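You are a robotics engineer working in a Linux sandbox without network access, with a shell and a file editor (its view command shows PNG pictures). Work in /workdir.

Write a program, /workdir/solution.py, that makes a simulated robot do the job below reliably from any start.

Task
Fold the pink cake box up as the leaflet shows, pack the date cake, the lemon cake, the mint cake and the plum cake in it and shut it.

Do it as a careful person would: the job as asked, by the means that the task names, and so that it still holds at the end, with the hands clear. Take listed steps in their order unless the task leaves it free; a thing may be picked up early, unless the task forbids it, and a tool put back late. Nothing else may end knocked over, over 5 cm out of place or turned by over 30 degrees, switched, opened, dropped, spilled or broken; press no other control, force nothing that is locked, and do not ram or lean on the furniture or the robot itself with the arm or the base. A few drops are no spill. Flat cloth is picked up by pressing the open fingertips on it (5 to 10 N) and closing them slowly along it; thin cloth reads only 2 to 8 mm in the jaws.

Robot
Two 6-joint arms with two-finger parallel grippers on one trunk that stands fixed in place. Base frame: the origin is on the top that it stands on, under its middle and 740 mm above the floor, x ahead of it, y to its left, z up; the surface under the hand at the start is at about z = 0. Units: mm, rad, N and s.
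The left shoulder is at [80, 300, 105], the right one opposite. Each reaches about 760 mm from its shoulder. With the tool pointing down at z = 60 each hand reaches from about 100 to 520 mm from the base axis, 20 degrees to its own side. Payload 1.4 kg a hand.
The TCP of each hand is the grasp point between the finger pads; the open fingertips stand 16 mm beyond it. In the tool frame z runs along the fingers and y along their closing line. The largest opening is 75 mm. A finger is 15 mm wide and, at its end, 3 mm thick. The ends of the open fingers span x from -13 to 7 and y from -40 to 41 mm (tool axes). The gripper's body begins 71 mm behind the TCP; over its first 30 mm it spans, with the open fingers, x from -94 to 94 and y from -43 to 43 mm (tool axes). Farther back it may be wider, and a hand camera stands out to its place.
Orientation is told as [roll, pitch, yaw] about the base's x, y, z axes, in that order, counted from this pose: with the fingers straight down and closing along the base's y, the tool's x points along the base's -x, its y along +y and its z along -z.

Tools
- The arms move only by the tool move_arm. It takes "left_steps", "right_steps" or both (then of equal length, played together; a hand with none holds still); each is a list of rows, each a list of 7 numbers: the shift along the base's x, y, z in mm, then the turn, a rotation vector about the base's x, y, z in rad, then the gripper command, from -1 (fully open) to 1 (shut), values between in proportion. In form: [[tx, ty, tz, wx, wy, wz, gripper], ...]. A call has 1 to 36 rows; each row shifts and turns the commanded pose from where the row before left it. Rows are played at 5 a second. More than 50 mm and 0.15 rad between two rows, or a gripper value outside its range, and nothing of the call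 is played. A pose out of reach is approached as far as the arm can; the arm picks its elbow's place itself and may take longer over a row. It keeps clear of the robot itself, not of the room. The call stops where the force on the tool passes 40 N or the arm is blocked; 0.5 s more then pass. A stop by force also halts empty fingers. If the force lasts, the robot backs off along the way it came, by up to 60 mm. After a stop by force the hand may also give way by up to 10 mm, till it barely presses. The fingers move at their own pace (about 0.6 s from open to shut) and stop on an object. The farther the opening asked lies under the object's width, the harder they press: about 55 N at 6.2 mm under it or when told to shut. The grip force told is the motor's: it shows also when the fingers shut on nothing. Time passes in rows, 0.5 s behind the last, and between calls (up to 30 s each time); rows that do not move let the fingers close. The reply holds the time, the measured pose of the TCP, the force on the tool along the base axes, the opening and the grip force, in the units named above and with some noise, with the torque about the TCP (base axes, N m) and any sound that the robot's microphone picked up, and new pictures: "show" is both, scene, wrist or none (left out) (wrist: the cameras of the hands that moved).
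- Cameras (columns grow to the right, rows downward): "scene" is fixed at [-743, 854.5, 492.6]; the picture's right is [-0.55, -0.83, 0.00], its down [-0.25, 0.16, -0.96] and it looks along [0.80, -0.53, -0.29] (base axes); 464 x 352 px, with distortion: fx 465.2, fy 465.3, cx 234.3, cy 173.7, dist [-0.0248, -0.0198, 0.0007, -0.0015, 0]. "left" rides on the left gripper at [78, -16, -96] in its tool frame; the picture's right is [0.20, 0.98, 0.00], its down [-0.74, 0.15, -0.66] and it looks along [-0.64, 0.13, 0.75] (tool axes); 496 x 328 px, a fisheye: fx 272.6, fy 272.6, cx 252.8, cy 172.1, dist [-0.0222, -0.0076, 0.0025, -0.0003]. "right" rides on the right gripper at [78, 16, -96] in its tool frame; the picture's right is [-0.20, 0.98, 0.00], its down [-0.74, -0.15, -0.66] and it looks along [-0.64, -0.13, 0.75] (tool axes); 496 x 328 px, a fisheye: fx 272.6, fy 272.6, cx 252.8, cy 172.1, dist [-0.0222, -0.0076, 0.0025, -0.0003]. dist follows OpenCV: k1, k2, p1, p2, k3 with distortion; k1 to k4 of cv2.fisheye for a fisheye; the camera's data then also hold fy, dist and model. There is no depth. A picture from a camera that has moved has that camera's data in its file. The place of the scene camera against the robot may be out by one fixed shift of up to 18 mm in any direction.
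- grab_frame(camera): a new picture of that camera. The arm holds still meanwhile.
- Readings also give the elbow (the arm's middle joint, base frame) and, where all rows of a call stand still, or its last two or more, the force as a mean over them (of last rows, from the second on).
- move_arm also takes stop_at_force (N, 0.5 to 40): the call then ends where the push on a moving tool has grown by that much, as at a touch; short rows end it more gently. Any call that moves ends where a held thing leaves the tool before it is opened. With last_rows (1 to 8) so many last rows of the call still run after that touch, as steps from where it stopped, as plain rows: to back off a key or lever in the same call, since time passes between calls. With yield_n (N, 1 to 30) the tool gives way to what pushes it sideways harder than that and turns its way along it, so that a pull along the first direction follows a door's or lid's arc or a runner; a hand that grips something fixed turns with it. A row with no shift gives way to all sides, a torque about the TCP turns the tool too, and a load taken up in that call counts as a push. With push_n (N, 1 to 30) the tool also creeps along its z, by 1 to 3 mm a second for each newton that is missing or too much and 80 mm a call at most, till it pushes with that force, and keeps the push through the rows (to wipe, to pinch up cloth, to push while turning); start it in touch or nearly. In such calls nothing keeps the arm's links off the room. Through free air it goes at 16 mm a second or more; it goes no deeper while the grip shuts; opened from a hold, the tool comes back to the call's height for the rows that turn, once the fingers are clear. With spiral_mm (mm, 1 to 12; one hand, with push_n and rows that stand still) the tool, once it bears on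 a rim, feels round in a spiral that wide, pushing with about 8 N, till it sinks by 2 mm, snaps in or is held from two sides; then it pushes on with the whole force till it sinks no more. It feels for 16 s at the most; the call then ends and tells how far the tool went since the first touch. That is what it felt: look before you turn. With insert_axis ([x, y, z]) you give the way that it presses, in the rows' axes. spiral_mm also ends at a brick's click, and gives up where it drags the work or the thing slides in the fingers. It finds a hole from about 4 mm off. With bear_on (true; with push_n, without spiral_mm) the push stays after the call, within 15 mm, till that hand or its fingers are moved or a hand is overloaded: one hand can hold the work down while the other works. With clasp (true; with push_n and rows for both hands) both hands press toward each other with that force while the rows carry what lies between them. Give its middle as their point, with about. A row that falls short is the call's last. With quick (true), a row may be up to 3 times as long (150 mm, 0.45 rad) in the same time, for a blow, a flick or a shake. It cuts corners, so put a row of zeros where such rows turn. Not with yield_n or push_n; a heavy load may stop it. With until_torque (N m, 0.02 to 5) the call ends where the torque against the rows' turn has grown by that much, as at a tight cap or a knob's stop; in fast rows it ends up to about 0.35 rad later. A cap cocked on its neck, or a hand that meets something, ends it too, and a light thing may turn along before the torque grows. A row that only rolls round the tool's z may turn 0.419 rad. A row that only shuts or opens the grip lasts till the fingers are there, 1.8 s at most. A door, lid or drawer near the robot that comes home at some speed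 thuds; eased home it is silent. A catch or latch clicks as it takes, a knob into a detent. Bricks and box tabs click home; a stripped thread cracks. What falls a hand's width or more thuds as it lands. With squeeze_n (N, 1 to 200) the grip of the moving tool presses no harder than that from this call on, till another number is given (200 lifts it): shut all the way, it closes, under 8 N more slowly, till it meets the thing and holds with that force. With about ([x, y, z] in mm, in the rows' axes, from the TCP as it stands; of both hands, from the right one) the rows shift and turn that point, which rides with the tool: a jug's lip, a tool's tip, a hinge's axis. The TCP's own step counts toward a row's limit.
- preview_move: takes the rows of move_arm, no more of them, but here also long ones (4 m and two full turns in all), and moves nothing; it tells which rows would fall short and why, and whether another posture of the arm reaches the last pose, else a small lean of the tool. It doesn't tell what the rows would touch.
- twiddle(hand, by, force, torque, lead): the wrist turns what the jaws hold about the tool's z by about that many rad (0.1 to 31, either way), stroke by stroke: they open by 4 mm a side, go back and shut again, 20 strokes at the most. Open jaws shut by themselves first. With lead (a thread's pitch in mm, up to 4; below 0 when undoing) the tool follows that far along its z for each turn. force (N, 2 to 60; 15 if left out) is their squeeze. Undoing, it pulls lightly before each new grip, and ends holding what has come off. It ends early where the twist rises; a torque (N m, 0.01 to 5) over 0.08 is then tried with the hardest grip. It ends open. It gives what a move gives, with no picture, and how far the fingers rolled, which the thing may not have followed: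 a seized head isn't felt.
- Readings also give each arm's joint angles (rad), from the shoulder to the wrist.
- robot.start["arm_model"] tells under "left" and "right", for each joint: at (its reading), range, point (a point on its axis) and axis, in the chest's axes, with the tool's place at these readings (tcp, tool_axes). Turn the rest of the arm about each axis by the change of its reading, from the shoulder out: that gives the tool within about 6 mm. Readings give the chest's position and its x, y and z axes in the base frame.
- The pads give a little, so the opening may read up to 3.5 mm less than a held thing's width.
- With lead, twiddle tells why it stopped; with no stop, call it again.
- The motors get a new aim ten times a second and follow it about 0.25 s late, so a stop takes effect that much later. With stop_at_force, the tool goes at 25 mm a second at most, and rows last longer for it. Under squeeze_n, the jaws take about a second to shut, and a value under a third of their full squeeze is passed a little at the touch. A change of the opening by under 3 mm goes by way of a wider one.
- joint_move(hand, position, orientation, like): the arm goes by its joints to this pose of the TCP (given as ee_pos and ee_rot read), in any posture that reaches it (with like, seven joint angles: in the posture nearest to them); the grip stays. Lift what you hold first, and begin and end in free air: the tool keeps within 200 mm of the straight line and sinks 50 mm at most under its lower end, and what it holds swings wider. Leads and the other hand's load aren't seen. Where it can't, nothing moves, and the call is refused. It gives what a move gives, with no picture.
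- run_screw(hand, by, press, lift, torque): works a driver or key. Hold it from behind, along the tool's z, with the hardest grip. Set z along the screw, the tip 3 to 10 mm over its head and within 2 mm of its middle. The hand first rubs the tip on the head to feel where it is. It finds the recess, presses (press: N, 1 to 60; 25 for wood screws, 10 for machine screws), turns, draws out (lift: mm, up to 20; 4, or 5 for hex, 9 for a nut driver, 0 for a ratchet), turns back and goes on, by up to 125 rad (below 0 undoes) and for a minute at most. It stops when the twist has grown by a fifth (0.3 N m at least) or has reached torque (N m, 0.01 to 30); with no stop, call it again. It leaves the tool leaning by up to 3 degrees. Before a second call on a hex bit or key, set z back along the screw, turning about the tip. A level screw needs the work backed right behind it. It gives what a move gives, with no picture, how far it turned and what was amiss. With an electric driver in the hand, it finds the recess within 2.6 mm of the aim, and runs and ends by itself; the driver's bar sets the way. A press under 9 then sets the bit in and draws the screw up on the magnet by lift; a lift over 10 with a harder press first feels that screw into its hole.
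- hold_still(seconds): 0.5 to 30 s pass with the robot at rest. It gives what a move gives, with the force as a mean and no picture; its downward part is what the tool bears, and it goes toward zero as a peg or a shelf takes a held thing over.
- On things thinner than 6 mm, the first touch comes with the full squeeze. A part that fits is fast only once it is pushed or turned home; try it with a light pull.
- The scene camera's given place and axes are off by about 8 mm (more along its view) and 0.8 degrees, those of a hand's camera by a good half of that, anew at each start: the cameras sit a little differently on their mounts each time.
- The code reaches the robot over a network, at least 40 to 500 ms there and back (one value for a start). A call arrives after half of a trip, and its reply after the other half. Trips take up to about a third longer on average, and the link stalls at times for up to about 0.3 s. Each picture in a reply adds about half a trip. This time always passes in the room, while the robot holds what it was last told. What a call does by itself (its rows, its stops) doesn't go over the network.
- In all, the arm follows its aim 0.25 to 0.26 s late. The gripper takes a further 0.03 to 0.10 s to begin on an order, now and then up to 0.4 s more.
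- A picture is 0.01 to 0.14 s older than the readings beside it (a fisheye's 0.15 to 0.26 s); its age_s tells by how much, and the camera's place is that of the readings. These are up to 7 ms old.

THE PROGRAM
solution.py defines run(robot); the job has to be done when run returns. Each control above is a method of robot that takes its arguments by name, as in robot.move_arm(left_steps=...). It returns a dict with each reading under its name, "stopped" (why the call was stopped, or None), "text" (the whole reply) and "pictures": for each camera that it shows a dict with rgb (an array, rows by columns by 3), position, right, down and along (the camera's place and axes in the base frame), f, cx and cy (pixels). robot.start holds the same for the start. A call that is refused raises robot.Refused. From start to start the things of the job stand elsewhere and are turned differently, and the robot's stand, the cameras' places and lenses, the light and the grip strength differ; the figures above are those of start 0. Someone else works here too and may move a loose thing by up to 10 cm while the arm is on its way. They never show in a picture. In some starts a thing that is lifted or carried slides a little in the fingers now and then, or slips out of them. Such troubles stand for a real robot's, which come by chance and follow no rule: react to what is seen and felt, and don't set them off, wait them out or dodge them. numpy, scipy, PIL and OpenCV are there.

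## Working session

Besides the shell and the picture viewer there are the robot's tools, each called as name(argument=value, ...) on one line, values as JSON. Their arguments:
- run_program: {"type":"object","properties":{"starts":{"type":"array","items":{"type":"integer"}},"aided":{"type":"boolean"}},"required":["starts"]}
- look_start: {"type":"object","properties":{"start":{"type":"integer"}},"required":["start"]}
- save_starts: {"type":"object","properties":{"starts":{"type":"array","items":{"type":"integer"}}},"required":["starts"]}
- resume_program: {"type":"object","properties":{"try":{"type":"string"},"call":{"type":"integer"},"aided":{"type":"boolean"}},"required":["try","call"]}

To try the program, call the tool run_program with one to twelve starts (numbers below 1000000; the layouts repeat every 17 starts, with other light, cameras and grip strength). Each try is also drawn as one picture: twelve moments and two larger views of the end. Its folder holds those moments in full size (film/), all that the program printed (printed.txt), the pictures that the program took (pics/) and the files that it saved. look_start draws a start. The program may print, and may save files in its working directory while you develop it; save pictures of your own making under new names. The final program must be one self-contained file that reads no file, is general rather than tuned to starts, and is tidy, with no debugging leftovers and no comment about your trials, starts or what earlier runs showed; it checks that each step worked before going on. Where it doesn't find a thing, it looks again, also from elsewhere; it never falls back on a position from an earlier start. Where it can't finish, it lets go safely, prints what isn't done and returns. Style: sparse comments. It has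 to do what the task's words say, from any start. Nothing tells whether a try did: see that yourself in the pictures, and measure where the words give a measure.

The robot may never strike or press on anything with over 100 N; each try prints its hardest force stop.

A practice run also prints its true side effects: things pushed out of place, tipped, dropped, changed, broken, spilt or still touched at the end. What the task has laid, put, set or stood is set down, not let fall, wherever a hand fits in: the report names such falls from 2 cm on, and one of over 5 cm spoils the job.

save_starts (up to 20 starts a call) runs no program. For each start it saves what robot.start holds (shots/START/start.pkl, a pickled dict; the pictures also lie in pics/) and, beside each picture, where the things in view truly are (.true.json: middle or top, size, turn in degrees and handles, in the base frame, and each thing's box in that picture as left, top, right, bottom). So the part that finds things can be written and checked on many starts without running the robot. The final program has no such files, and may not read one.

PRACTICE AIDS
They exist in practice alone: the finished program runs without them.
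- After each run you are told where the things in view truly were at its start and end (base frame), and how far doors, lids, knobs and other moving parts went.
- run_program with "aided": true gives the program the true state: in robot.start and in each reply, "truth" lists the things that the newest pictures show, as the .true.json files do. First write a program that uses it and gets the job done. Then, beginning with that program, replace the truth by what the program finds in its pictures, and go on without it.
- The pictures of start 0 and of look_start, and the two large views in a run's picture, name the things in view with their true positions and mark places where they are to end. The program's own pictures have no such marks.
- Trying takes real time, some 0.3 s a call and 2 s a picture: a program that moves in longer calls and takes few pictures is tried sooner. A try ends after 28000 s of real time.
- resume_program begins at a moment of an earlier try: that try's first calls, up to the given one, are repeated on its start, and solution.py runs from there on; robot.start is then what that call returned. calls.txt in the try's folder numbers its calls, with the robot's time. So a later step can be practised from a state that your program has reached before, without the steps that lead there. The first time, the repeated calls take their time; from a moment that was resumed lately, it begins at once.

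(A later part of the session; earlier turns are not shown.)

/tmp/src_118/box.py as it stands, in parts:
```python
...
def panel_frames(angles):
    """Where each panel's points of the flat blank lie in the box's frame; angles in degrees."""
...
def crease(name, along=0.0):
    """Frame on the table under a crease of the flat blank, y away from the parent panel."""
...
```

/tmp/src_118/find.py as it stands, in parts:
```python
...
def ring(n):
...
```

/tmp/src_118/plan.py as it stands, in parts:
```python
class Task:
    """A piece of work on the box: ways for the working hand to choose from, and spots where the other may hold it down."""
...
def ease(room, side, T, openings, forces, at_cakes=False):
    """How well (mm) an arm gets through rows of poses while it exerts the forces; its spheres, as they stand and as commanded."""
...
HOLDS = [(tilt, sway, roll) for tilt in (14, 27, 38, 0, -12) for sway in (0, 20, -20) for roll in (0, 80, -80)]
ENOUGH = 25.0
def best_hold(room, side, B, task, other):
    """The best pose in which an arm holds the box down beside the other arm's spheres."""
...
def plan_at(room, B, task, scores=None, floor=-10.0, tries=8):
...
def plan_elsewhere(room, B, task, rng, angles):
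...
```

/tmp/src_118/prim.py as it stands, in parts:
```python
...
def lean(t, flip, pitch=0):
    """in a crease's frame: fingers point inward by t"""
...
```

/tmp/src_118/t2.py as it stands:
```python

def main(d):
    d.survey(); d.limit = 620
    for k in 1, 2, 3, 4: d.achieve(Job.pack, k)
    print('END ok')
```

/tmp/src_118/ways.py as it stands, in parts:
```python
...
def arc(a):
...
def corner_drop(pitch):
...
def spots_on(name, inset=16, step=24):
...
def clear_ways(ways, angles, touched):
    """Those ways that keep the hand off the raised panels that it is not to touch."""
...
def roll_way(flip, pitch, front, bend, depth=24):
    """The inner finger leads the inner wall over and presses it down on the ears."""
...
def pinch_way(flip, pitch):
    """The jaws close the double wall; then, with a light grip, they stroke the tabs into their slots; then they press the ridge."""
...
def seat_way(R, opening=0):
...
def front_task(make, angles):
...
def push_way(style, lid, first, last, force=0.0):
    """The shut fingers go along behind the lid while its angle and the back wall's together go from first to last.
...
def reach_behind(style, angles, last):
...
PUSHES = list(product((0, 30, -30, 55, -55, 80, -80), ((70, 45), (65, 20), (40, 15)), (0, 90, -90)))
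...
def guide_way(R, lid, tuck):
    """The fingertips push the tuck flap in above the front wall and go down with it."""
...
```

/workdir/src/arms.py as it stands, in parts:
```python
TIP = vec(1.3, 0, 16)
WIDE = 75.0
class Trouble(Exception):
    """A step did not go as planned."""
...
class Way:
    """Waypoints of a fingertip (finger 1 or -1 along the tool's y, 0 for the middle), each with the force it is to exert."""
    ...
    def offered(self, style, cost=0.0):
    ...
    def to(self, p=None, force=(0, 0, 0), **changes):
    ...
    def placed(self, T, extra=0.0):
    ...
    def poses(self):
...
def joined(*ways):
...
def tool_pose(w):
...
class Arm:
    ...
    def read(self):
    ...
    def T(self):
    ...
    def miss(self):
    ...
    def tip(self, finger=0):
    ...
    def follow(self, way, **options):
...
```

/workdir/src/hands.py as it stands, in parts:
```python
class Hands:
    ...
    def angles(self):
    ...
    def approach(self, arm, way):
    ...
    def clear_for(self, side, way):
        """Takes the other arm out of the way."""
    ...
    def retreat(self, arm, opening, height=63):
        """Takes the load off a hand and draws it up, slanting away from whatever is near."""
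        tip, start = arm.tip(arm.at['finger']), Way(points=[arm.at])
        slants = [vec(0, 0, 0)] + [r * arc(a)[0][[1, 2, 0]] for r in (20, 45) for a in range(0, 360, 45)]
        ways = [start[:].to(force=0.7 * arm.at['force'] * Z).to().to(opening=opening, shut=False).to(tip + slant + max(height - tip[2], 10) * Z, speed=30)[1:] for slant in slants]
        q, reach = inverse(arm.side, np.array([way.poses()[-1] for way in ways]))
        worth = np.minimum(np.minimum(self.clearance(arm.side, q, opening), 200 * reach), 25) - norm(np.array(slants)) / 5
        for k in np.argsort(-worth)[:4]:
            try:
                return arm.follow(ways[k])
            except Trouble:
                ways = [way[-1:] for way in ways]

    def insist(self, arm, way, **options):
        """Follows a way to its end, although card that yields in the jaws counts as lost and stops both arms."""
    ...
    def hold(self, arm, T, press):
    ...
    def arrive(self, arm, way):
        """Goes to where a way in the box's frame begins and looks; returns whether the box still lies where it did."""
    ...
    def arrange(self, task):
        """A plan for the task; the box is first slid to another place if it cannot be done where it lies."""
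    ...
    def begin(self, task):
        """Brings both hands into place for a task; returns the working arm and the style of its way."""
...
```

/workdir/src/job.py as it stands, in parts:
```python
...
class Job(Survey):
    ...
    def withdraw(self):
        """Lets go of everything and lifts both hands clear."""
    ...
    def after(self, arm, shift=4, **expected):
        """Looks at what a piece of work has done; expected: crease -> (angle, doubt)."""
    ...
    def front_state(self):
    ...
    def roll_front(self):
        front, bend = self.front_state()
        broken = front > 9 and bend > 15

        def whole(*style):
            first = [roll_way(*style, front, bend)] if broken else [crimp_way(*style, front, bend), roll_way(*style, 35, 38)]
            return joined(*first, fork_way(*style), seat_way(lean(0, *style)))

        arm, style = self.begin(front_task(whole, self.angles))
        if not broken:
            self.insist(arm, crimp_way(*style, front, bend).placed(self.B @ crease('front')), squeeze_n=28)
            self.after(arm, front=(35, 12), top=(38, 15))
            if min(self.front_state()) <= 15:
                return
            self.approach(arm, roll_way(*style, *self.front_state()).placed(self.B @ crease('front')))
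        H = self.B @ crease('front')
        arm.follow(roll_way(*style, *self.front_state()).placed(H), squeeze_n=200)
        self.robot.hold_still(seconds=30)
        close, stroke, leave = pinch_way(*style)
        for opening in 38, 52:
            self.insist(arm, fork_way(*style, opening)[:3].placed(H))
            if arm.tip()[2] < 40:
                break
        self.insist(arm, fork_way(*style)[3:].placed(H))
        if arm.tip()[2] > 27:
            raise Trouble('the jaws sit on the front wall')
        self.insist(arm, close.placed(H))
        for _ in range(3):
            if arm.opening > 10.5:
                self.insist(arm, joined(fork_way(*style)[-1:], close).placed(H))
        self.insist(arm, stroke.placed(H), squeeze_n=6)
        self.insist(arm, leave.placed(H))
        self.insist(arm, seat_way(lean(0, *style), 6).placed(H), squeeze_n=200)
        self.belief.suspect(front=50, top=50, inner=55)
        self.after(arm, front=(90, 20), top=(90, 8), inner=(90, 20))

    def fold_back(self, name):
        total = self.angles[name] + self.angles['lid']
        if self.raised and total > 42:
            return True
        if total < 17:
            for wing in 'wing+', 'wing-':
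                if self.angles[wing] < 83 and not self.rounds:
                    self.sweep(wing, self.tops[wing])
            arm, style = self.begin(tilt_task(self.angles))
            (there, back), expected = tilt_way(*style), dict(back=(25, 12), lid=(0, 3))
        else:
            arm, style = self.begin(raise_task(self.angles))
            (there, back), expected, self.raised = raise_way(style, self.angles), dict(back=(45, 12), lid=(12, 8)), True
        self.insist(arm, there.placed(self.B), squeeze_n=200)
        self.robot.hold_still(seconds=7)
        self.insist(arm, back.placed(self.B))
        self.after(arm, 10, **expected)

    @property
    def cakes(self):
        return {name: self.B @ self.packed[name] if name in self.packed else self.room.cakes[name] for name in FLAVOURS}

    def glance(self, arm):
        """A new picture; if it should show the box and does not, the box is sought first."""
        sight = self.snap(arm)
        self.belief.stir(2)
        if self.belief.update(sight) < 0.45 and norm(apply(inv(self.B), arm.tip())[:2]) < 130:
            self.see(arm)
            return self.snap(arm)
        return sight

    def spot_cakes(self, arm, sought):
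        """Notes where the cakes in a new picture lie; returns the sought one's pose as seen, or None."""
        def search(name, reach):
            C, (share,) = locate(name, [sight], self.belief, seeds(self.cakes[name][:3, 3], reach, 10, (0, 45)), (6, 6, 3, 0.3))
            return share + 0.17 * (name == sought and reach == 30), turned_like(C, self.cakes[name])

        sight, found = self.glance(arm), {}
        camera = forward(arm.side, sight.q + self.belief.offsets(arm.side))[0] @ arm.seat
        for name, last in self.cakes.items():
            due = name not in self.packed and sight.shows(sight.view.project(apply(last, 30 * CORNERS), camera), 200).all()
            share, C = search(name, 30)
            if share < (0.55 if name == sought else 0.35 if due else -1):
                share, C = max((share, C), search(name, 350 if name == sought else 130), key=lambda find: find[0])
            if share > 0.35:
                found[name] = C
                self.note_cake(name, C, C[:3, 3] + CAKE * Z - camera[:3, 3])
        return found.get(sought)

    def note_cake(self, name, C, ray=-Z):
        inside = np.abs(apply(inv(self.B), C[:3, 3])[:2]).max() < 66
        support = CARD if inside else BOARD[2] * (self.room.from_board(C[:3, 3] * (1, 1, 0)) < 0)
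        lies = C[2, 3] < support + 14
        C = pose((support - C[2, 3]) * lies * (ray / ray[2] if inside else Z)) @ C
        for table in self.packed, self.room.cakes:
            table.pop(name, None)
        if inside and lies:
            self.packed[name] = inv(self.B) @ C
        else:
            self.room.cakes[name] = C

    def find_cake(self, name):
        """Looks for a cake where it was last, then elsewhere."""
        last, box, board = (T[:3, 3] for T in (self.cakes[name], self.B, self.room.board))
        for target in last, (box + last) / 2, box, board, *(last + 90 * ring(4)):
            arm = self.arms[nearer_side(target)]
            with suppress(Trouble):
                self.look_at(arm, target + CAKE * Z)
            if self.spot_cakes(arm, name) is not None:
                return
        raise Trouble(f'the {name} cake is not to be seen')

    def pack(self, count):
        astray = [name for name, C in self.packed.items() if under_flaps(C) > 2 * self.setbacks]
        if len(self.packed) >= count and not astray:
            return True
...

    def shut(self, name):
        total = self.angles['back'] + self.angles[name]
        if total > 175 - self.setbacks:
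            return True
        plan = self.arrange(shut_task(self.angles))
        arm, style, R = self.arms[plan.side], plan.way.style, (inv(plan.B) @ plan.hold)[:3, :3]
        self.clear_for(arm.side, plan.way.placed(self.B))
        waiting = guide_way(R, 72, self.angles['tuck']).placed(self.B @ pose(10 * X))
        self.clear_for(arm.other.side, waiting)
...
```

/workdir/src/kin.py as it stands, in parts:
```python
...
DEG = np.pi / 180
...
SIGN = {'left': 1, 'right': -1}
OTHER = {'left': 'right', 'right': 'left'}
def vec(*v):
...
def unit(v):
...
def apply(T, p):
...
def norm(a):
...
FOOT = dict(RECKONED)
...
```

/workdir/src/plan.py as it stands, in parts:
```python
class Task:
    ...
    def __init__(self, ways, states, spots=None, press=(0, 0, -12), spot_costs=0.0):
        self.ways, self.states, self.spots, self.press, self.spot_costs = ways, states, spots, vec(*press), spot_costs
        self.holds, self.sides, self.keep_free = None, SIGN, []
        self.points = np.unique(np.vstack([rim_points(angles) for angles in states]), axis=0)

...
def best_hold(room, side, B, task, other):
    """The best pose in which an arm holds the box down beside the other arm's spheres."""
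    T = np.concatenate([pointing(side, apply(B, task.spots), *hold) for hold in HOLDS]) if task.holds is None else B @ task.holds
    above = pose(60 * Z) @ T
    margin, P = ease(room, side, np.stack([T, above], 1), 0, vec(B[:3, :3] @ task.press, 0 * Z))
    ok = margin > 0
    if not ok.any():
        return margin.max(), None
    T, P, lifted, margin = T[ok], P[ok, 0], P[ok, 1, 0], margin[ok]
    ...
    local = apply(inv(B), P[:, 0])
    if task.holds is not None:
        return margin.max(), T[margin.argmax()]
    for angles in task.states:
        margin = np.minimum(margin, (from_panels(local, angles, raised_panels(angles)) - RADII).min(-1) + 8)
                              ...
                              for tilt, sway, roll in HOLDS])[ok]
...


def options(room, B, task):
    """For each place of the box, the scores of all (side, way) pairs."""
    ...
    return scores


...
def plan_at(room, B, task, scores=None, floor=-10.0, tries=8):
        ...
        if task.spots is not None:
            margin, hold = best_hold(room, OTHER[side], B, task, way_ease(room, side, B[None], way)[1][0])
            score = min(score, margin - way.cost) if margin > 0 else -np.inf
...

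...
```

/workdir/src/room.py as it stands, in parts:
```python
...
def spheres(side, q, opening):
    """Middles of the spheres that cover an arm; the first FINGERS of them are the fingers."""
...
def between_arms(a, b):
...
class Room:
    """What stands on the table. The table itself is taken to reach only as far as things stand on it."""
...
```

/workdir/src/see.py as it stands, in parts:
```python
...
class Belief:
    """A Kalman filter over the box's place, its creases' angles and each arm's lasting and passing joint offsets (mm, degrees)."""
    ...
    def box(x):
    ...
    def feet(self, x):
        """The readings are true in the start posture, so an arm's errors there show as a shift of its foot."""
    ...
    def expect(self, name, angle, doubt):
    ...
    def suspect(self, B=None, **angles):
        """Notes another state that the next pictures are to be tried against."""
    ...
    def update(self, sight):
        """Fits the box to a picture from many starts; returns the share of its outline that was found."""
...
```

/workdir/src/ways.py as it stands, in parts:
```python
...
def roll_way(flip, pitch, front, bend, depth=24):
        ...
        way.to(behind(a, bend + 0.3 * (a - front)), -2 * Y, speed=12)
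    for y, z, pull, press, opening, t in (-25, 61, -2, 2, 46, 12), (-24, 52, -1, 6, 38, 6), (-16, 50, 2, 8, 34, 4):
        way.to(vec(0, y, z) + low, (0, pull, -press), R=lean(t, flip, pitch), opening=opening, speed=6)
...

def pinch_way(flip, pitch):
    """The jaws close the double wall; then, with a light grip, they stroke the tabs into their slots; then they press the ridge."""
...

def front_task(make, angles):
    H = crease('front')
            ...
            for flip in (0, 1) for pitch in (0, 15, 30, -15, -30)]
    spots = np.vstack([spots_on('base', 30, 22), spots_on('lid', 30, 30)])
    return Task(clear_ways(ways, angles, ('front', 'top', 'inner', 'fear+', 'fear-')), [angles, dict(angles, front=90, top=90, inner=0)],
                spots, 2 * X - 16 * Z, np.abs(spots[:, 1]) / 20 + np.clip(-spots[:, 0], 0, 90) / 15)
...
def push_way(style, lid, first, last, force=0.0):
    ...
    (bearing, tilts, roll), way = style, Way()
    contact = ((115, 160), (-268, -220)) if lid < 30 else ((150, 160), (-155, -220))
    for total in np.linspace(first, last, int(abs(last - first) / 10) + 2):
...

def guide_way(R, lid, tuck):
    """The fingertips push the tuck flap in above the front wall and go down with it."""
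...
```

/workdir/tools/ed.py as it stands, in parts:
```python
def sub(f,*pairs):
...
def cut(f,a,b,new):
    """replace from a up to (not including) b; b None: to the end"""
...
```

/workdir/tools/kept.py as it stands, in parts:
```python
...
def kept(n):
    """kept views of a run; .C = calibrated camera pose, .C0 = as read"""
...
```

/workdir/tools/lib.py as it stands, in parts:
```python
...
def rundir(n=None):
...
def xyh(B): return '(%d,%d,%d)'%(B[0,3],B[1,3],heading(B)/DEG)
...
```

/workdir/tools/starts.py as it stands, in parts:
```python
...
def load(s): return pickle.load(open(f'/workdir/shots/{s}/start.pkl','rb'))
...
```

View /workdir/view/a.png

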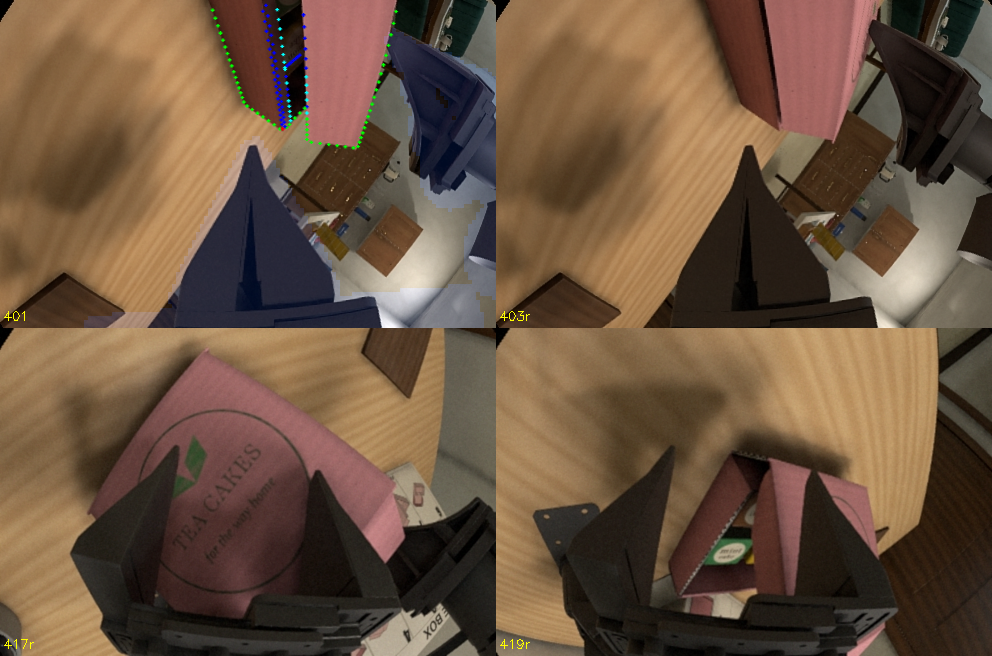

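```bash
cd /workdir && cp -r src /tmp/src_119 && cat > /tmp/e1.py <<'EOF'
exec(open('/workdir/tools/ed.py').read())
cut('ways', "    for y, z, pull, press, opening, t in (-25, 61", "def pinch_way", '''    for y, z, pull, press, opening in (-25, 61, -2, 2, 56), (-24, 52, -1, 6, 52), (-16, 50, 2, 8, 37):
        way.to(vec(0, y, z) + low, (0, pull, -press), R=lean(22, flip, pitch), opening=opening, speed=6)
    return way


def fork_way(flip, pitch, inward=27):
    """The outer finger sets the front wall upright; then the half open jaws go down over both walls as far as the floor."""
    way = Way(lean(22, flip, pitch), inward + 3, 2 * flip - 1).to((0, -inward, 54), (0, -3, -3), speed=6).to(force=(0, -3, -3))
    way.to((0, -inward, 46), -12 * Z, R=lean(18, flip, pitch), opening=inward + 7).to((0, 1 - inward, 35), -11 * Z, R=lean(10, flip, pitch))
    return way, way[-1:].to((0, -24, 8), -7 * Z, R=lean(0, flip, pitch), opening=27).to((0, -23, 6), -7 * Z)[1:]


''')
sub('ways', "def front_task(make, angles):", "def front_task(make, angles, panels):",
 "    spots = np.vstack([spots_on('base', 30, 22), spots_on('lid', 30, 30)])\n    return Task(clear_ways(ways, angles, ('front'",
 "    spots = np.vstack([spots_on(panel, 30, 25) for panel in panels])\n    return Task(clear_ways(ways, angles, ('front'",
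 "(-268, -220)) if lid < 30 else ((150, 160), (-155, -220))", "(-268, -213)) if lid < 30 else ((150, 158), (-155, -213))")
cut('ways', "def guide_way", None, '''def guide_way(style, lid=68, tuck=75, pinch=114):
    """The jaws go over the lid's edge, pinch its flap inward and take it down behind the front wall; then they let go and leave."""
    def across(way, lid, tuck, shift=(0, 0, 0), slack=0, **changes):
        F = panel_frames({'back': 90, 'lid': lid, 'tuck': tuck})
        upper, lower = apply(F['lid'], (inward - 297) * X), apply(F['tuck'], -325 * X)
        line = unit(upper - lower)
        R = crease('front')[:3, :3] @ lean(np.arcsin(line[2]) / DEG, flip, pitch)
        p = lower + corner_drop(pitch) * np.cross(Y, line) - 15 * R[1, 2] * Y + shift
        way.to(p, R=R, opening=min(norm(upper - lower) + slack, WIDE), **changes)

    inward, flip, pitch = style
    over, down, leave = (Way(finger=1 - 2 * flip) for _ in range(3))
    across(over, 70, 75, 78 * X, 4)
    across(over, lid, tuck, (45, 0, 28), 4)
    across(over, lid, tuck, (7, 0, 9), 4, speed=15)
    across(over, lid + 1.5, tuck, force=-1.5 * Z, speed=4)
    for angle in (tuck + pinch) / 2, pinch, pinch, pinch:
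        across(over, lid + 2, angle, force=-1.5 * Z)
    across(down, 81, pinch - 4, force=-2 * Z, speed=6)
    for _ in range(2):
        across(leave, 81, pinch - 4, 3 * Z, 10)
    across(leave, 81, pinch - 4, (16, 0, 42), 10, speed=10)
    across(leave, 70, 75, 78 * X, 4, speed=25)
    return over, down, leave


def shut_task(angles):
    ways = [reach_behind(style, angles, 180).to(force=-8 * Z).offered(style, abs(style[0]) / 25) for style in PUSHES]
    task = Task(ways, [angles, dict(angles, back=90)], vec(70, 0, 60)[None])
    for style in product((33, 25, 44), (0, 1), (-45, -30, -15, 0, 15, 28)):
        over, down, _ = guide_way(style)
        task.helpers.append(joined(over[:2], down).offered(style, abs(style[0] - 33) / 4 + abs(style[2] + 10) / 15))
    return task
''')
sub('plan', "self.holds, self.sides, self.keep_free = None, SIGN, []", "self.helpers, self.sides, self.keep_free = [], SIGN, []",
 " for hold in HOLDS]) if task.holds is None else B @ task.holds", " for hold in HOLDS])",
 "    if task.holds is not None:\n        return margin.max(), T[margin.argmax()]\n", "",
 "def options(room", '''def best_help(room, side, B, task, other):
    """The best way in which an arm lends a hand beside the other arm's spheres."""
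    margin, P = ease(room, side, B @ np.array([way.poses() for way in task.helpers]), 45, 0 * Z)
    ok = margin > 0
    margin[ok] = np.minimum(margin[ok], between_arms(P[ok, :, None, 0], other[:, 0]).min((-1, -2)) + 5)
    best = np.argmax(np.minimum(margin, ENOUGH) - np.array([way.cost for way in task.helpers]) + 100 * (margin > 0))
    return margin[best], task.helpers[best]


def options(room''',
 "margin, hold = best_hold(room, OTHER[side]", "margin, hold = (best_help if task.helpers else best_hold)(room, OTHER[side]")
sub('hands', "        slants = [vec(0, 0, 0)] + [r * arc(a)[0][[1, 2, 0]] for r in (20, 45) for a in range(0, 360, 45)]\n",
 "        slants = [slant + more * Z for more in (0, 45) for slant in (0 * Z, *(20 * ring(8)), *(45 * ring(8)))]\n")
cut('job', "            return joined(*first, fork_way", "        if not broken:", '''            return joined(*first, *fork_way(*style), seat_way(lean(0, *style)))

        arm, style = self.begin(front_task(whole, self.angles, ('base', 'lid') if broken else ('base',)))
''')
cut('job', "        arm.follow(roll_way(*style, *self.front_state()).placed(H), squeeze_n=200)", "        self.insist(arm, stroke", '''        roll = roll_way(*style, *self.front_state())
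        for part, sprung in ('front', 50), ('top', 55), ('inner', 20):
            self.belief.expect(part, sprung, 20)
        self.insist(arm, roll.placed(H), squeeze_n=200)
        self.robot.hold_still(seconds=30)
        for inward in 27, 32, 29:
            over, down = fork_way(*style, inward)
            self.insist(arm, over.placed(H))
            if arm.miss[2] < 5:
                self.insist(arm, down.placed(H))
                break
            self.insist(arm, roll[-2:-1].placed(H))
        if arm.tip()[2] > 27:
            raise Trouble('the jaws sit on the front wall')
        close, stroke, leave = pinch_way(*style)
        self.insist(arm, close.placed(H))
        for _ in range(3):
            if arm.opening > 10.5:
                self.insist(arm, joined(down[-1:], close).placed(H))
''')
cut('job', "    def shut(self, name):", None, '''    @property
    def closure(self):
        return self.angles['back'] + self.angles['lid']

    def shut(self, name):
        """One hand brings the lid over and keeps it from springing back until it stays shut by itself."""
        plan = self.arrange(shut_task(self.angles))
        arm, style = self.arms[plan.side], plan.way.style
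        self.clear_for(arm.side, plan.way.placed(self.B))
        waiting = plan.hold.placed(self.B)
        self.clear_for(arm.other.side, waiting)
        self.approach(arm.other, waiting)
        if not self.arrive(arm, plan.way):
            return
        ajar = self.closure < 167
        arm.follow(reach_behind(style, self.angles, 158 if ajar else self.closure).placed(self.B))
        self.holding, lag = arm, 0
        if ajar:
            self.after(arm.other, back=(89, 2), lid=(66, 6))
            lag = 158 - self.closure
            if lag > 18:
                raise Trouble('the lid sticks')
        for attempt in range(4):
            if self.closure > 167 or self.tuck_in(arm, style, lag, plan.hold.style, 114 + 4 * attempt):
                arm.follow(push_way(style, 0, 174 + lag, 180 + lag, 5.5).placed(self.B))
                self.robot.hold_still(seconds=12)
            felt = arm.tip()[2]
            arm.follow(push_way(style, 0, 160 + lag, 156 + lag).placed(self.B))
            self.robot.hold_still(seconds=15)
            self.belief.suspect(lid=66, tuck=60)
            self.after(arm.other, lid=(90, 8), tuck=(85, 8))
            if self.closure > 175 - self.setbacks and 35 < felt < 58:
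                self.withdraw()
                return True
        raise Trouble('the flap does not stay in')

    def tuck_in(self, arm, style, lag, grip, pinch):
        """The other hand leads the lid's flap in behind the front wall; returns whether it is there."""
        guide = arm.other
        over, down, leave = (way.placed(self.B) for way in guide_way(grip, self.closure - 90, self.angles['tuck'], pinch))
        self.approach(guide, over)
        self.insist(guide, joined(over, down), squeeze_n=20)
        if guide.miss[2] < 10:
            arm.follow(push_way(style, 0, 164 + lag, 173 + lag, 4).placed(self.B))
        self.insist(guide, leave)
        self.belief.suspect(lid=78, tuck=62)
        self.belief.suspect(lid=66)
        self.after(guide, lid=(84, 8), tuck=(93, 8))
        return self.closure > 168 and self.angles['tuck'] > 78
''')
sub('job', '''        total = self.angles[name] + self.angles['lid']
        if self.raised and total > 42:
            return True
        if total < 17:''', '''        if self.raised and self.closure > 42:
            return True
        if self.closure < 17:''')
EOF
python3 /tmp/e1.py && sed -n '/def haze/,$p' src/see.py; grep -n "def ring" -A3 src/*.py; grep -n "def between_arms" -A6 src/room.py; cat tools/lib.py tools/kept.py | head -60
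```

```text
    def haze(self, sight, names, P=None):
        """The doubt about the hand's place over the box and about the named creases; under 1 is good enough."""
        P = self.P if P is None else P
        tip, J = apply(forward(sight.side, sight.q)[0], TIP), np.zeros((3, len(self.x)))
        J[:, :3] = -np.column_stack([X, Y, np.cross(Z, tip - self.x[:3]) * DEG])
        lever = jacobian(sight.side, sight.q, tip)[:, :3].T * DEG
        J[:, JOINTS[sight.side]] = np.hstack([lever - self.levers[sight.side][0], lever])
        return np.sqrt(max([np.trace(J @ P @ J.T) / 16] + [np.diag(P)[2 + NAMES.index(name)] / 16 for name in names]))

    def promise(self, sight, names):
        edges, J = self.slopes(sight, self.x)
        return self.haze(sight, names, np.linalg.inv(np.linalg.inv(self.P) + J.T @ (J * 0.2 * (edges.weight * edges.sure)[:, None])))

    def refine(self, sight, x, firmness, reaches):
        """Gauss-Newton from x: the state, its information, its score and the share of the sure outline that was found."""
        for reach in reaches:
            edges, J = self.slopes(sight, x)
            if len(J) < 4 or x[CREASES].max() > 140:
                return x, firmness, -99.0, 0.0
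            miss, plain = sight.offsets(edges, reach)
            step = np.zeros(len(x))
            for scale in reach, reach / 2, reach / 3:
                w = plain * edges.weight * np.where(edges.sure, 0.5, 0.12) / (1 + ((miss - J @ step) / max(scale, 1.5)) ** 2) ** 2
                H = J.T @ (J * w[:, None]) + firmness
                step = np.linalg.solve(H, J.T @ (w * miss) - firmness @ (x - self.x))
            x = x + step
        found = plain * np.exp(-0.5 * (miss / 1.5) ** 2)
        score = np.where(edges.sure, 1.7 * found - 0.7, 0.6 * found - 0.15) @ edges.weight - (x - self.x) @ firmness @ (x - self.x) / 3
        return x, H, score, (found * edges.sure) @ edges.weight / (edges.sure @ edges.weight + 4)

    def update(self, sight):
        """Fits the box to a picture from many starts; returns the share of its outline that was found."""
        self.moved(sight.side, sight.q)
        firmness, doubt, rng = np.linalg.inv(self.P), np.sqrt(np.diag(self.P)), np.random.default_rng(0)
        fits = [self.refine(sight, np.r_[x, self.x[len(x):]], firmness, (20, 10, 5, 3)) for x in [self.x, *self.suspects]]
        for _ in range(1 + (doubt[CREASES].max() > 5)):
            starts = np.tile(max(fits, key=lambda fit: fit[2])[0], (int(min(4 + doubt[0] ** 2 / 12, 150)), 1))
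            starts[:, :3] = self.x[:3] + rng.normal(size=(len(starts), 3)) * (doubt[:3] + (3, 3, 1))
            fits += [self.refine(sight, x, firmness, (30, 20, 10, 5, 3)) for x in starts]
            for k in np.flatnonzero(doubt[CREASES] > 5) + CREASES.start:
                best = max(fits, key=lambda fit: fit[2])[0]
                for angle in np.arange(max(self.x[k] - 3 * doubt[k], min(self.x[k] - 10, 0)), min(self.x[k] + 3 * doubt[k], 130), 9):
                    fits.append(self.refine(sight, np.r_[best[:k], angle, best[k + 1:]], firmness, (10, 5, 3)))
        scores = np.array([fit[2] for fit in fits])
        x, H, _, share = self.refine(sight, fits[scores.argmax()][0], firmness, (3, 3))
        if share >= FOUND:
            rivals = np.average([(fit[0] - x) ** 2 for fit in fits], 0, np.exp((scores - scores.max()) / 1.2))
            self.x, self.P = x, np.linalg.inv(H) + np.diag(rivals * (np.arange(len(x)) < CREASES.stop))
            FOOT.update(self.feet(x))
        return share
src/find.py:20:def ring(n):
src/find.py-21-    return flat(0, 0, np.arange(n) * 2 * np.pi / n)[:, :3, 0]
src/find.py-22-
src/find.py-23-
82:def between_arms(a, b):
83-    return (norm(a[..., :, None, :] - b[..., None, :, :]) - WARY_RADII[:, None] - WARY_RADII).min((-1, -2))
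84-
85-
86-BOARD, CAKE = vec(85, 85, 9), vec(26, 26, 22)
87-CORNERS = np.array([(1, 1, 0), (-1, 1, 0), (-1, -1, 0), (1, -1, 0)], float)
88-
import sys,pickle,glob,json,os
sys.path.insert(0,'/workdir/tools')
from mont import mont
import starts
for _f in open('/workdir/src/LIB').read().split(): exec(compile(open(f'/workdir/src/{_f}.py').read(),_f+'.py','exec'))
_bi=Belief.__init__
def _init(b,st=None):
    _bi(b,st or {h:vec(0,.435,1.292,1.421,1.564,0) for h in SIGN})
    if st is None: b.levers={h:(0*a,c) for h,(a,c) in b.levers.items()}
Belief.__init__=_init
np.set_printoptions(precision=2,suppress=True,linewidth=170)
def rundir(n=None):
    if isinstance(n,tuple): return '/workdir/runs/%03d_start%d'%n
    return sorted(glob.glob('/workdir/runs/*' if n is None else f'/workdir/runs/{int(n):03d}_*'),key=lambda s:int(os.path.basename(s).split('_')[0]))[-1]
def log(n=None): return pickle.load(open(rundir(n)+'/log.pkl','rb'))
def bgr(a): return np.ascontiguousarray(a[...,::-1])
LEAF={6:(560,-160,175),13:(220,-560,120),15:(675,-134,174)}
def layout(s):
    T=starts.truth(s); t=T['pink cake box']; B=flat(*t['centre'][:2],(t['yaw']-90)*DEG)
    t=T.get('cake box leaflet'); l=(*t['centre'][:2],t['yaw']) if t else LEAF[s]
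    c=np.array([T[n+' cake']['centre'] for n in('date','lemon','mint','plum')]); m=c.mean(0); v=c[0]-m
    b=Belief(); b.stir(0,B)
    d=starts.load(s); hands=np.vstack([vec(*d[h+'_ee_pos'])+40*CORNERS for h in SIGN])
    things={n:pose(9*Z)@flat(*T[n+' cake']['centre'][:2],T[n+' cake']['yaw']*DEG) for n in FLAVOURS}
    return Room(dict(things,leaflet=flat(l[0],l[1],l[2]*DEG),board=flat(m[0],m[1],np.arctan2(v[1],v[0])+np.pi/4)),b,hands),B
ALL=[0,1,2,20,4,5,6,7,8,9,10,11,12,13,14,15,16]
def xyh(B): return '(%d,%d,%d)'%(B[0,3],B[1,3],heading(B)/DEG)

def why(room, side, B, way):
    """the limiting terms of ease for one way"""
    keys=way.keys(); T=B@keys.poses(); op=keys.openings(); F=np.array([w['force'] for w in keys.points])@B[:3,:3].T
    q,reach=inverse(side,T); tips=T[:,:3,3]+T[:,:3,:3]@TIP; J=jacobian(side,q,tips)[...,:3]; bend=dot(J,F[:,None])/STIFFNESS
    P=spheres(side,q,op); lim=np.minimum(q-Q_LO,Q_HI-q)
    return dict(reach=round(200*reach.min()),joint=int(lim.min(0).argmin()),jl=round(200*lim.min()),leaf=round((from_leaflet(P,room.leaflet)-8-RADII).min()),room=np.min(room.gaps(P,True),-1).round(),defl=round(3*(98-norm((J*bend[...,None]).sum(-2))).min()))
FOLDED=dict({n:0 for n in PANELS},**{n:90 for n in('side+','side-','fear+','fear-','bear+','bear-','front','top','inner')})
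FLAPPED=dict(FOLDED,**{'wing+':75,'wing-':75,'tuck':88})
exec(open('/workdir/tools/lib.py').read()); exec(open('/workdir/tools/data.py').read())
def kept(n):
    """kept views of a run; .C = calibrated camera pose, .C0 = as read"""
    K=[r['keep']|{'n':r['n']} for r in log(n) if 'keep' in r]; out=[]
    for k in K:
        last=[x for x in K if x['side']==k['side']][-1]
        v=View.__new__(View); v.__dict__.update(k['view'])
        s=Sight(v,k['side'],k['q'],last['seat'],75,np.array([[0,0,-500.,1]])); s.range=np.minimum(s.range,k['range'])
        s.C=forward(s.side,s.q+last['offsets'])[0]@last['seat']; s.C0=forward(s.side,s.q)[0]@last['seat']; s.tag=k['tag']; s.things=k['things']; s.n=k['n']; s.mount=k['mount']; out.append(s)
    return out
def place(t): return flat(*t['centre'][:2],t['yaw']*DEG)
def draw(im,s,C,pts,col=(0,255,0),k=1):
    for a,b in zip(pts,np.roll(pts,1,0)):
        uv=s.view.project(np.linspace(a,b,12),C)
        uv=uv[uv[:,0]>-5000]
        if len(uv): cv2.polylines(im,[np.round(((uv+.5)*k-.5)*8).astype(np.int32)],False,col,1,cv2.LINE_AA,3)
def bright(s,k=1):
    im=bgr(s.view.rgb).astype(float); im=np.clip(im*150/np.percentile(im.max(-1),70),0,255).astype(np.uint8)
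    return im if k==1 else cv2.resize(im,None,fx=k,fy=k,interpolation=cv2.INTER_CUBIC)
```

```bash
cd /workdir && cat > tools/mk.py <<'EOF'
exec(open('/workdir/tools/kept.py').read())
def mark(run,start,n=None,left=None):
    M={k:pickle.loads(v) for k,v in pickle.load(open(rundir((run,start))+'/marks.pkl','rb')).items()}
    m=M[n] if n is not None else [v for v in M.values() if v['left']==left][0]
    b=Belief(); b.__dict__.update(m['belief']); FOOT.update(b.feet(b.x))
    room=Room.__new__(Room); room.__dict__.update(m['own']['room'],belief=b)
    return m,room,*b.box(b.x)
EOF
cat > /tmp/s.py <<'EOF'
exec(open('/workdir/tools/mk.py').read())
np.set_printoptions(precision=0)
for w in joined(*guide_way((33,0,-30))).points: print(w['p'],round(w['opening']),apply(tool_pose(w),TIP-Y*w['finger']*w['opening']/2),100*w['R'][:,2])
for s in 5,6,10,13,20:
    m,room,B,ang=mark(119,s,left=1); t=time.time(); task=shut_task(ang); p=plan_at(room,B,task)
    print(s,xyh(B),'%.0f'%p.score,p.way and (p.side,p.way.style,p.hold.style),'%.1fs'%(time.time()-t))
    if p.score<9:
        p=plan_elsewhere(room,B,task,np.random.default_rng(0),ang); print('   ',p.way and (xyh(p.B),round(p.score),p.side,p.way.style,p.hold.style),'%.1fs'%(time.time()-t))
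EOF
python3 /tmp/s.py
```

```text
[162.   7.  86.] 54 [109.   8.  99.] [-21. -50. -84.]
[127.   7. 120.] 54 [ 74.   8. 131.] [-18. -50. -85.]
[ 89.   7. 101.] 54 [ 36.   8. 112.] [-18. -50. -85.]
[83.  7. 87.] 50 [34.  8. 99.] [-20. -50. -84.]
[76.  7. 81.] 44 [35.  8. 98.] [-33. -50. -80.]
[67.  7. 80.] 36 [36.  8. 98.] [-44. -50. -75.]
[67.  7. 80.] 36 [36.  8. 98.] [-44. -50. -75.]
[67.  7. 80.] 36 [36.  8. 98.] [-44. -50. -75.]
[71.  7. 50.] 38 [42.  8. 74.] [-55. -50. -67.]
[71.  7. 53.] 48 [35.  8. 83.] [-55. -50. -67.]
[71.  7. 53.] 48 [35.  8. 83.] [-55. -50. -67.]
[87.  7. 92.] 48 [ 51.   8. 122.] [-55. -50. -67.]
[162.   7.  86.] 54 [109.   8.  99.] [-21. -50. -84.]
5 (387,78,14) 19 ('right', (30, (40, 15), 90), (44, 0, -45)) 0.4s
6 (391,136,33) 5 ('right', (55, (70, 45), -90), (33, 0, -45)) 0.4s
    ('(382,117,33)', 25, 'right', (0, (40, 15), 90), (33, 0, -45)) 1.8s
10 (343,251,41) 1 ('right', (55, (70, 45), 0), (44, 0, -15)) 0.4s
    ('(336,260,49)', 14, 'right', (0, (70, 45), 90), (44, 0, -15)) 2.2s
13 (298,-135,-63) 11 ('left', (-30, (40, 15), 90), (33, 1, -30)) 0.4s
20 (313,-117,-66) 24 ('left', (-30, (65, 20), 90), (33, 1, -15)) 0.4s
```

```bash
cd /workdir && cat src/cakes.py && sed -n '/^BOARD, CAKE/,$p' src/room.py && cat src/t2.py && grep -v '^ *$' runs/119_start16/printed.txt | cut -c1-200 | tail -22
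```

```text
SLOTS = np.array([pose((sx * (32 + dx) - 3, sy * (32 + dy), CARD)) for sx, sy, dx, dy in product((1, -1), (1, -1), (0, 6), (0, 6))])
# tilt of the hand; place of the fingertips ahead of the cake's middle and above its bottom
GRIPS = np.array([(0, 0, 7), (12, 2, 8), (22, 3, 9), (30, 4, 9.5), (36, 5, 10), (41, 3, 11), (46, 1, 12), (50, 0, 13), (50, -7, 13), (52, -11, 14)])
GRASPS = np.array([[flat(0, 0, k * np.pi / 2) @ pose((x, 0, z), rot(-tilt * DEG * Y) @ DOWN) @ pose(-TIP) for k in range(4)] for tilt, x, z in GRIPS])
GRIP_COSTS = GRIPS[:, 0] / 10 - np.minimum(GRIPS[:, 1], 0) / 2
SKEWS = vec(0, 8, -8, 15, -15)


def lifted(side, T):
    """Tool poses above grasps; far out they lie nearer to the arm's foot."""
    out, T = (T[..., :3, 3] - FOOT[side]) * (1, 1, 0), T.copy()
    T[..., :3, 3] += 66 * Z - out * np.interp(norm(out), (570, 630), (0, 0.038))[..., None]
    return T


def nearer_side(p):
    return min(SIGN, key=lambda side: norm(p - FOOT[side]))


def turned_like(C, model):
    """The one of a cake's four like poses that is turned most like the model."""
    return C @ flat(0, 0, np.round((heading(model) - heading(C)) / (np.pi / 2)) * np.pi / 2)


def under_flaps(C):
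    """How far a packed cake reaches to where the lid's wings and flap come down."""
    x, y, _ = apply(C, 22 * CORNERS).T
    return max(x.max() - 64, np.abs(y).max() - 65)


def best_grasps(room, side, places, others):
    """For each place of a cake and each tilt: how easy the best grasp is, and the tool's pose in it."""
    B, angles = room.belief.box(room.belief.x)
    T = places[:, None, None] @ GRASPS
    margin, P = ease(room, side, np.stack([T, lifted(side, T)], -3), 56, 0 * Z, True)
    ok = margin > 0
    P = P[ok][..., 0, :, :]
    gaps = np.min([from_panels(apply(inv(B), P), angles, raised_panels(angles)), from_cakes(P, others), room.from_board(P)], 0) - RADII
    gaps[..., :FINGERS] += 14
    margin[ok] = np.minimum(np.minimum(margin[ok], gaps.min((-1, -2))), ENOUGH)
    return margin.max(-1), np.take_along_axis(T, margin.argmax(-1)[..., None, None, None], 2)[:, :, 0]


def free_spots(room, side, others):
    """Places on the table where an arm can set a cake down for a new grasp."""
    B, angles = room.belief.box(room.belief.x)
    spots = np.array([flat(*FOOT[side][:2], az) @ pose(r * X) for r in range(280, 601, 25) for az in np.arange(-1.6, 1.6, 25 / r)])
    p = spots[:, :3, 3]
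    gaps = [from_panels(apply(inv(B), p), angles, PANELS) - 10, from_cakes(p, others), room.from_board(p), from_body(p),
            from_leaflet(p, room.leaflet), 25 - room.beyond(p, room.table)]
    return spots[np.min(gaps, 0) > 50]


def plan_carry(room, side, C, places, others, worth):
    """Score, arm, place and the two tool poses with which a cake is best carried to one of the places."""
    if not len(places):
        return -np.inf,
    (here, picks), (there, drops) = (best_grasps(room, side, spots, others) for spots in (C[None], places))
    margin = np.minimum(here, there)
    scores = np.where(margin > 2, np.minimum(margin, 18) - GRIP_COSTS + worth[:, None], -np.inf)
    k, tilt = np.unravel_index(scores.argmax(), scores.shape)
    return scores[k, tilt], side, places[k], picks[0, tilt], drops[k, tilt]


def plan_packing(room, C, others):
    """How a cake gets into the box, or else to a place from where it can; None if it cannot be picked up."""
    slots = room.belief.box(room.belief.x)[0] @ SLOTS
    gap = from_cakes(slots[:, :3, 3], others) - CAKE[0]
    slots, worth = slots[gap > 2], (2 * np.minimum(gap, 9) - np.abs(SLOTS[:, :2, 3] + (3, 0)).sum(-1) + 66)[gap > 2]
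    plans = [plan_carry(room, side, C, slots, others, worth) for side in SIGN]
    if max(plan[0] for plan in plans) < 4 and len(slots):
        ends = {side: best_grasps(room, side, slots, others)[0].max(0) for side in SIGN}
        for side in SIGN:
            spots = free_spots(room, side, [C, *others])
            onward = np.max([np.minimum(best_grasps(room, taker, spots, others)[0], ends[taker]).max(-1) for taker in SIGN], 0)
            worth = np.minimum(onward, 20) - 30 - norm(spots[:, :3, 3] - C[:3, 3]) / 100
            skewed = C @ flat(0, 0, SKEWS * DEG)
            margins = best_grasps(room, side, skewed, others)[0]
            k = np.argmax(np.where(margins > 2, np.minimum(margins, 18) - GRIP_COSTS, -99).max(-1) - np.abs(SKEWS) / 3)
            plans.append(plan_carry(room, side, skewed[k], spots[onward > 6], others, worth[onward > 6]))
    score, *plan = max(plans, key=lambda plan: plan[0])
    return plan if score > -np.inf else None


def pack_task(room, angles):
    """The box has to lie where an arm reaches all its corners, and not in the way to the cakes."""
    side = nearer_side(room.board[:3, 3])
    ways = []
    for tilt, grasps in zip(GRIPS[:3, 0], GRASPS):
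        for grasp in grasps:
            way = Way(grasp[:3, :3], 60)
            for slot, lift in product(SLOTS[::4], (0, 66 * Z)):
                way.to(apply(slot @ grasp, TIP) + lift)
            ways.append(way.offered(tilt))
    task = Task(clear_ways(ways, angles, set(PANELS) - set(carried('lid'))), [angles])
    task.sides = side,
    for C in room.cakes.values():
        q, reach = inverse(side, np.array([pointing(side, apply(C, 10 * Z), tilt) for tilt in range(10, 75, 4)]))
        task.keep_free += list(np.c_[spheres(side, q[np.argmax(reach > 0.08)], WIDE), RADII + 15][FINGERS:])
    return task


def shove_way(C, R, depth, slant, length):
    """The straight flank of the shut fingers squares a cake and sweeps it along; returns the way and the cake's track."""
    flank, ahead = R[:, 0], unit(R[:, 2] * (1, 1, 0))
    along = np.cos(slant * DEG) * flank - np.sin(slant * DEG) * ahead
    face = max(ring(4) @ C[:3, :3].T, key=lambda normal: normal @ along)
    rolled = -22 * np.sign(face @ ahead) * (1 - face @ flank + abs(face @ ahead))
    tip = apply(C, 13 * Z) + (depth + max(rolled, 0)) * ahead
    first, last = tip - (10 + 22 * np.abs(flank @ C[:3, :2]).sum()) * flank - 9 * along, tip - 31 * flank + length * along
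    way = Way(R).to(first + 38 * Z - 8 * ahead).to(first, speed=8).to(last, speed=5).to(last - 8 * flank).to(last - 8 * flank + 38 * Z, speed=20)
    return way.offered(None, 99 * (face @ along < 0.85 or length < 2.3 * abs(rolled))), C[:3, 3] + np.linspace(0.25, 1, 4)[:, None] * (length * along + rolled * ahead)


def remoteness(side, p, turn):
    """A cake's distance from an arm; one that is turned against the arm counts as farther."""
    out = p - FOOT[side]
    return max(norm(out[:2]) + 8 * wrap(4 * (turn - np.arctan2(out[1], out[0]))) ** 2, 675)


def plan_shove(room, C, others):
    """An arm and its way to bring a cake nearer that lies too far off to be grasped."""
    side, (B, angles) = nearer_side(C[:3, 3]), room.belief.box(room.belief.x)
    out, offers, best = C[:3, 3] - FOOT[side], [], Plan(-40)
    for roll, hook, tilt, depth, slant, length in product((90, -90), (-8, 0, 8, 16), (50, 58, 63, 67), (26, 16), (28, 18, 4), (25, 38, 55, 75)):
        turn = np.arctan2(out[1], out[0]) - np.sign(roll) * hook * DEG
        way, track = shove_way(C, rot(turn * Z) @ rot(-tilt * DEG * Y) @ rot(roll * DEG * Z) @ DOWN, depth, slant, length)
        gain, inset = remoteness(side, C[:3, 3], heading(C)) - remoteness(side, track[-1], turn), BOARD[0] - np.abs(apply(inv(room.board), track)[:, :2]).max(-1)
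        safety = min(inset[-1] - 12 if C[2, 3] > 5 else -inset.max() - 26, 2 * (np.min(from_cakes(track, others)) - 18), 20)
        if gain > 8 and safety > 0:
            offers.append((1.5 * gain + 1.5 * safety - length / 10 - tilt / 3 + depth - way.cost - 40, way.offered((roll, hook, tilt, depth, slant, length))))
    for worth, way in sorted(offers, key=lambda offer: -offer[0]):
        if worth + 10 > best.score:
            (margin,), P = way_ease(room, side, np.eye(4)[None], way, True)
            P = P[0, :, 0]
            gaps = np.min([from_panels(apply(inv(B), P), angles, raised_panels(angles)), from_cakes(P, others) + 3, room.from_board(P) + 3], 0) - RADII
            margin = min(margin, gaps.min(), 10)
            if margin > 0 and worth + margin > best.score:
                best = Plan(worth + margin, C, side, way)
    if not best.way:
        raise Trouble('a cake lies out of reach')
    return best
BOARD, CAKE = vec(85, 85, 9), vec(26, 26, 22)
CORNERS = np.array([(1, 1, 0), (-1, 1, 0), (-1, -1, 0), (1, -1, 0)], float)


def apart(A, B, half):
    """How far the corners of a square lie apart in two poses."""
    return norm(apply(A, half * CORNERS) - apply(B, half * CORNERS)).max()


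def from_cakes(p, cakes):
    return np.min([from_block(apply(inv(C), p), -CAKE, CAKE) for C in cakes], 0, initial=np.inf)


class Room:
    """What stands on the table. The table itself is taken to reach only as far as things stand on it."""

    def __init__(self, things, belief, hands):
        self.leaflet, self.board, self.cakes = things['leaflet'], things['board'], {name: things[name] for name in FLAVOURS}
        self.belief, blank = belief, belief.box(belief.x)[0]
        feet = [foot + 55 * CORNERS for foot in (*FOOT.values(), 0 * X)]
        ground = np.vstack([apply(self.leaflet, CORNERS * LEAFLET), apply(self.board, CORNERS * BOARD), apply(blank, CORNERS * 130), *feet])
        self.table, self.air = (ConvexHull(p[:, :2]).equations for p in (ground, np.vstack([ground, apply(blank, CORNERS * 230), apply(self.board, CORNERS * 125), hands])))

    @staticmethod
    def beyond(p, edges):
        return (p[..., :2] @ edges[:, :2].T + edges[:, 2]).max(-1)

    def from_board(self, p):
        return from_block(apply(inv(self.board), p), -BOARD, BOARD)

    def from_goods(self, p):
        d = np.full(p.shape[:-1], 50.0)
        low = p[..., 2] < 100
        d[low] = np.minimum(self.from_board(p[low]), from_cakes(p[low], self.cakes.values()))
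        return np.maximum(d, p[..., 2] - BOARD[2] - CAKE[2])

    def gaps(self, P, busy=False):
        """Clearances of an arm's spheres from each kind of thing, the board and its cakes last; busy fingers may touch the table."""
        parts = ((lambda p: from_leaflet(p, self.leaflet) - 10, slice(None)), (lambda p: 55 - self.beyond(p, self.air), slice(None)),
                 (from_body, slice(-10)), (from_stand, slice(-7, None)), (lambda p: p[..., 2], slice(FINGERS * busy, None)), (self.from_goods, slice(-10)))
        return [(distance(P[..., part, :]) - RADII[part]).min(-1) for distance, part in parts]

    def for_box(self, B, points):
        """Least clearance of the box; flat card slides under the stand and may overhang a little."""
        p = apply(B, points)
        d = np.minimum(np.minimum(from_leaflet(p, self.leaflet) - 4, self.from_goods(p) - 8), 70 - self.beyond(p, self.table))
        return np.minimum(d, np.where(points[:, 2] > 5, from_stand(p), np.inf)).min(-1)

def tug(d, depth, squeeze, top=0):
    arm = d.L; t = d.spy.things['cake board']; board = flat(*t['centre'][:2], t['yaw'] * DEG)
    T = np.array([board @ flat(0, 0, np.pi / 4 + k * np.pi / 2) @ pose((-120 + depth, 0, 3 + 9 * (top > 0)), rot(-tilt * DEG * Y) @ DOWN) @ pose(-TIP) for k in range(4) for tilt in (38, 44, 48)])
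    T = T[np.argmax(inverse('left', T)[1] > 0.12)]; tip = apply(T, TIP); up = apply(lifted('left', T), TIP); back = -30 * unit((tip - FOOT['left']) * (1, 1, 0))
    way = Way(T[:3, :3], 0 if top else 75).to(up).to(tip + 15 * Z).to(tip, -1 * Z, speed=6)
    d.approach(arm, way); arm.follow(way); d.rep(arm, np.eye(4), 'down')
    if top:
        arm.follow(way[-1:].to(force=-top * Z).to(tip + back, -top * Z + back / 30 * top, speed=3).to(force=-top * Z + back / 30 * top))
    else:
        arm.follow(way[-1:].to(opening=45, shut=True).to().to().to().to().to().to(), squeeze_n=squeeze); d.rep(arm, np.eye(4), 'shut')
        d.peek(arm); print(d.spy.things['cake board']['centre'])
        with suppress(Trouble): arm.follow(Way(points=[arm.at]).to(tip + back, speed=3).to())
    d.rep(arm, np.eye(4), 'pulled'); d.retreat(arm, 75); d.peek(arm); print('EXP', depth, squeeze, top, t['centre'], d.spy.things['cake board']['centre'], d.spy.things['cake board']['yaw'])

def main(d):
    d.survey()
    x, y = d.spy.B[:2, 3]
    if (x, y) == (359, 147):
        d.limit = 900; d.achieve(Job.pack, 1)
        for a in (20, 12), (20, 50), (14, 0, 4), (14, 0, 7):
            try: tug(d, *a)
            except Trouble as e: print('EXP', e); d.retreat(d.L, 75)
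        d.look_at(d.L, d.room.board[:3, 3]); t = d.spy.things['cake board']; d.room.board = flat(*t['centre'][:2], t['yaw'] * DEG)
        for k in 2, 3, 4: d.achieve(Job.pack, k)
        return
    if (x, y) in ABORT:
        after, once = d.after, []
        def aborting(arm, *a, **k):
            if k.get('lid') == (70, 6) and not once: once.append(1); raise Trouble('EXP abort')
            return after(arm, *a, **k)
        d.after = aborting
    d.work()
    print('END all done')
ABORT = [(244.0, 221.0), (307.0, 170.0)]
   #121 cake date (775,194,49) z13  true [774. 196.   9.] -137.0 
   #121 cake plum (831,106,29) z8  true [824. 108.   9.] -150.0 
  plan logged 0s (364,149,11) left 22 25 
  TROUBLE #121 a cake lies out of reach ['pack', 'plan_shove']
   #126 see l 0.90 h0.5 (359,147,12) d(2,3,-0.9)
END Traceback (most recent call last):
  File "solution.py", line 2399, in run
    try: main(d)
         ~~~~^^^
  File "solution.py", line 2427, in main
    for k in 2, 3, 4: d.achieve(Job.pack, k)
                      ~~~~~~~~~^^^^^^^^^^^^^
  File "solution.py", line 2353, in achieve
    Job.achieve(s, logged, name)
    ~~~~~~~~~~~^^^^^^^^^^^^^^^^^
  File "solution.py", line 1948, in achieve
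    if step(self, name):
       ~~~~^^^^^^^^^^^^
  File "solution.py", line 2349, in logged
    if s.L.reply['time'] > s.limit or s.rounds > 6: raise RuntimeError('dev limit')
                                                    ^^^^^^^^^^^^^^^^^^^^^^^^^^^^^^^
RuntimeError: dev limit
```

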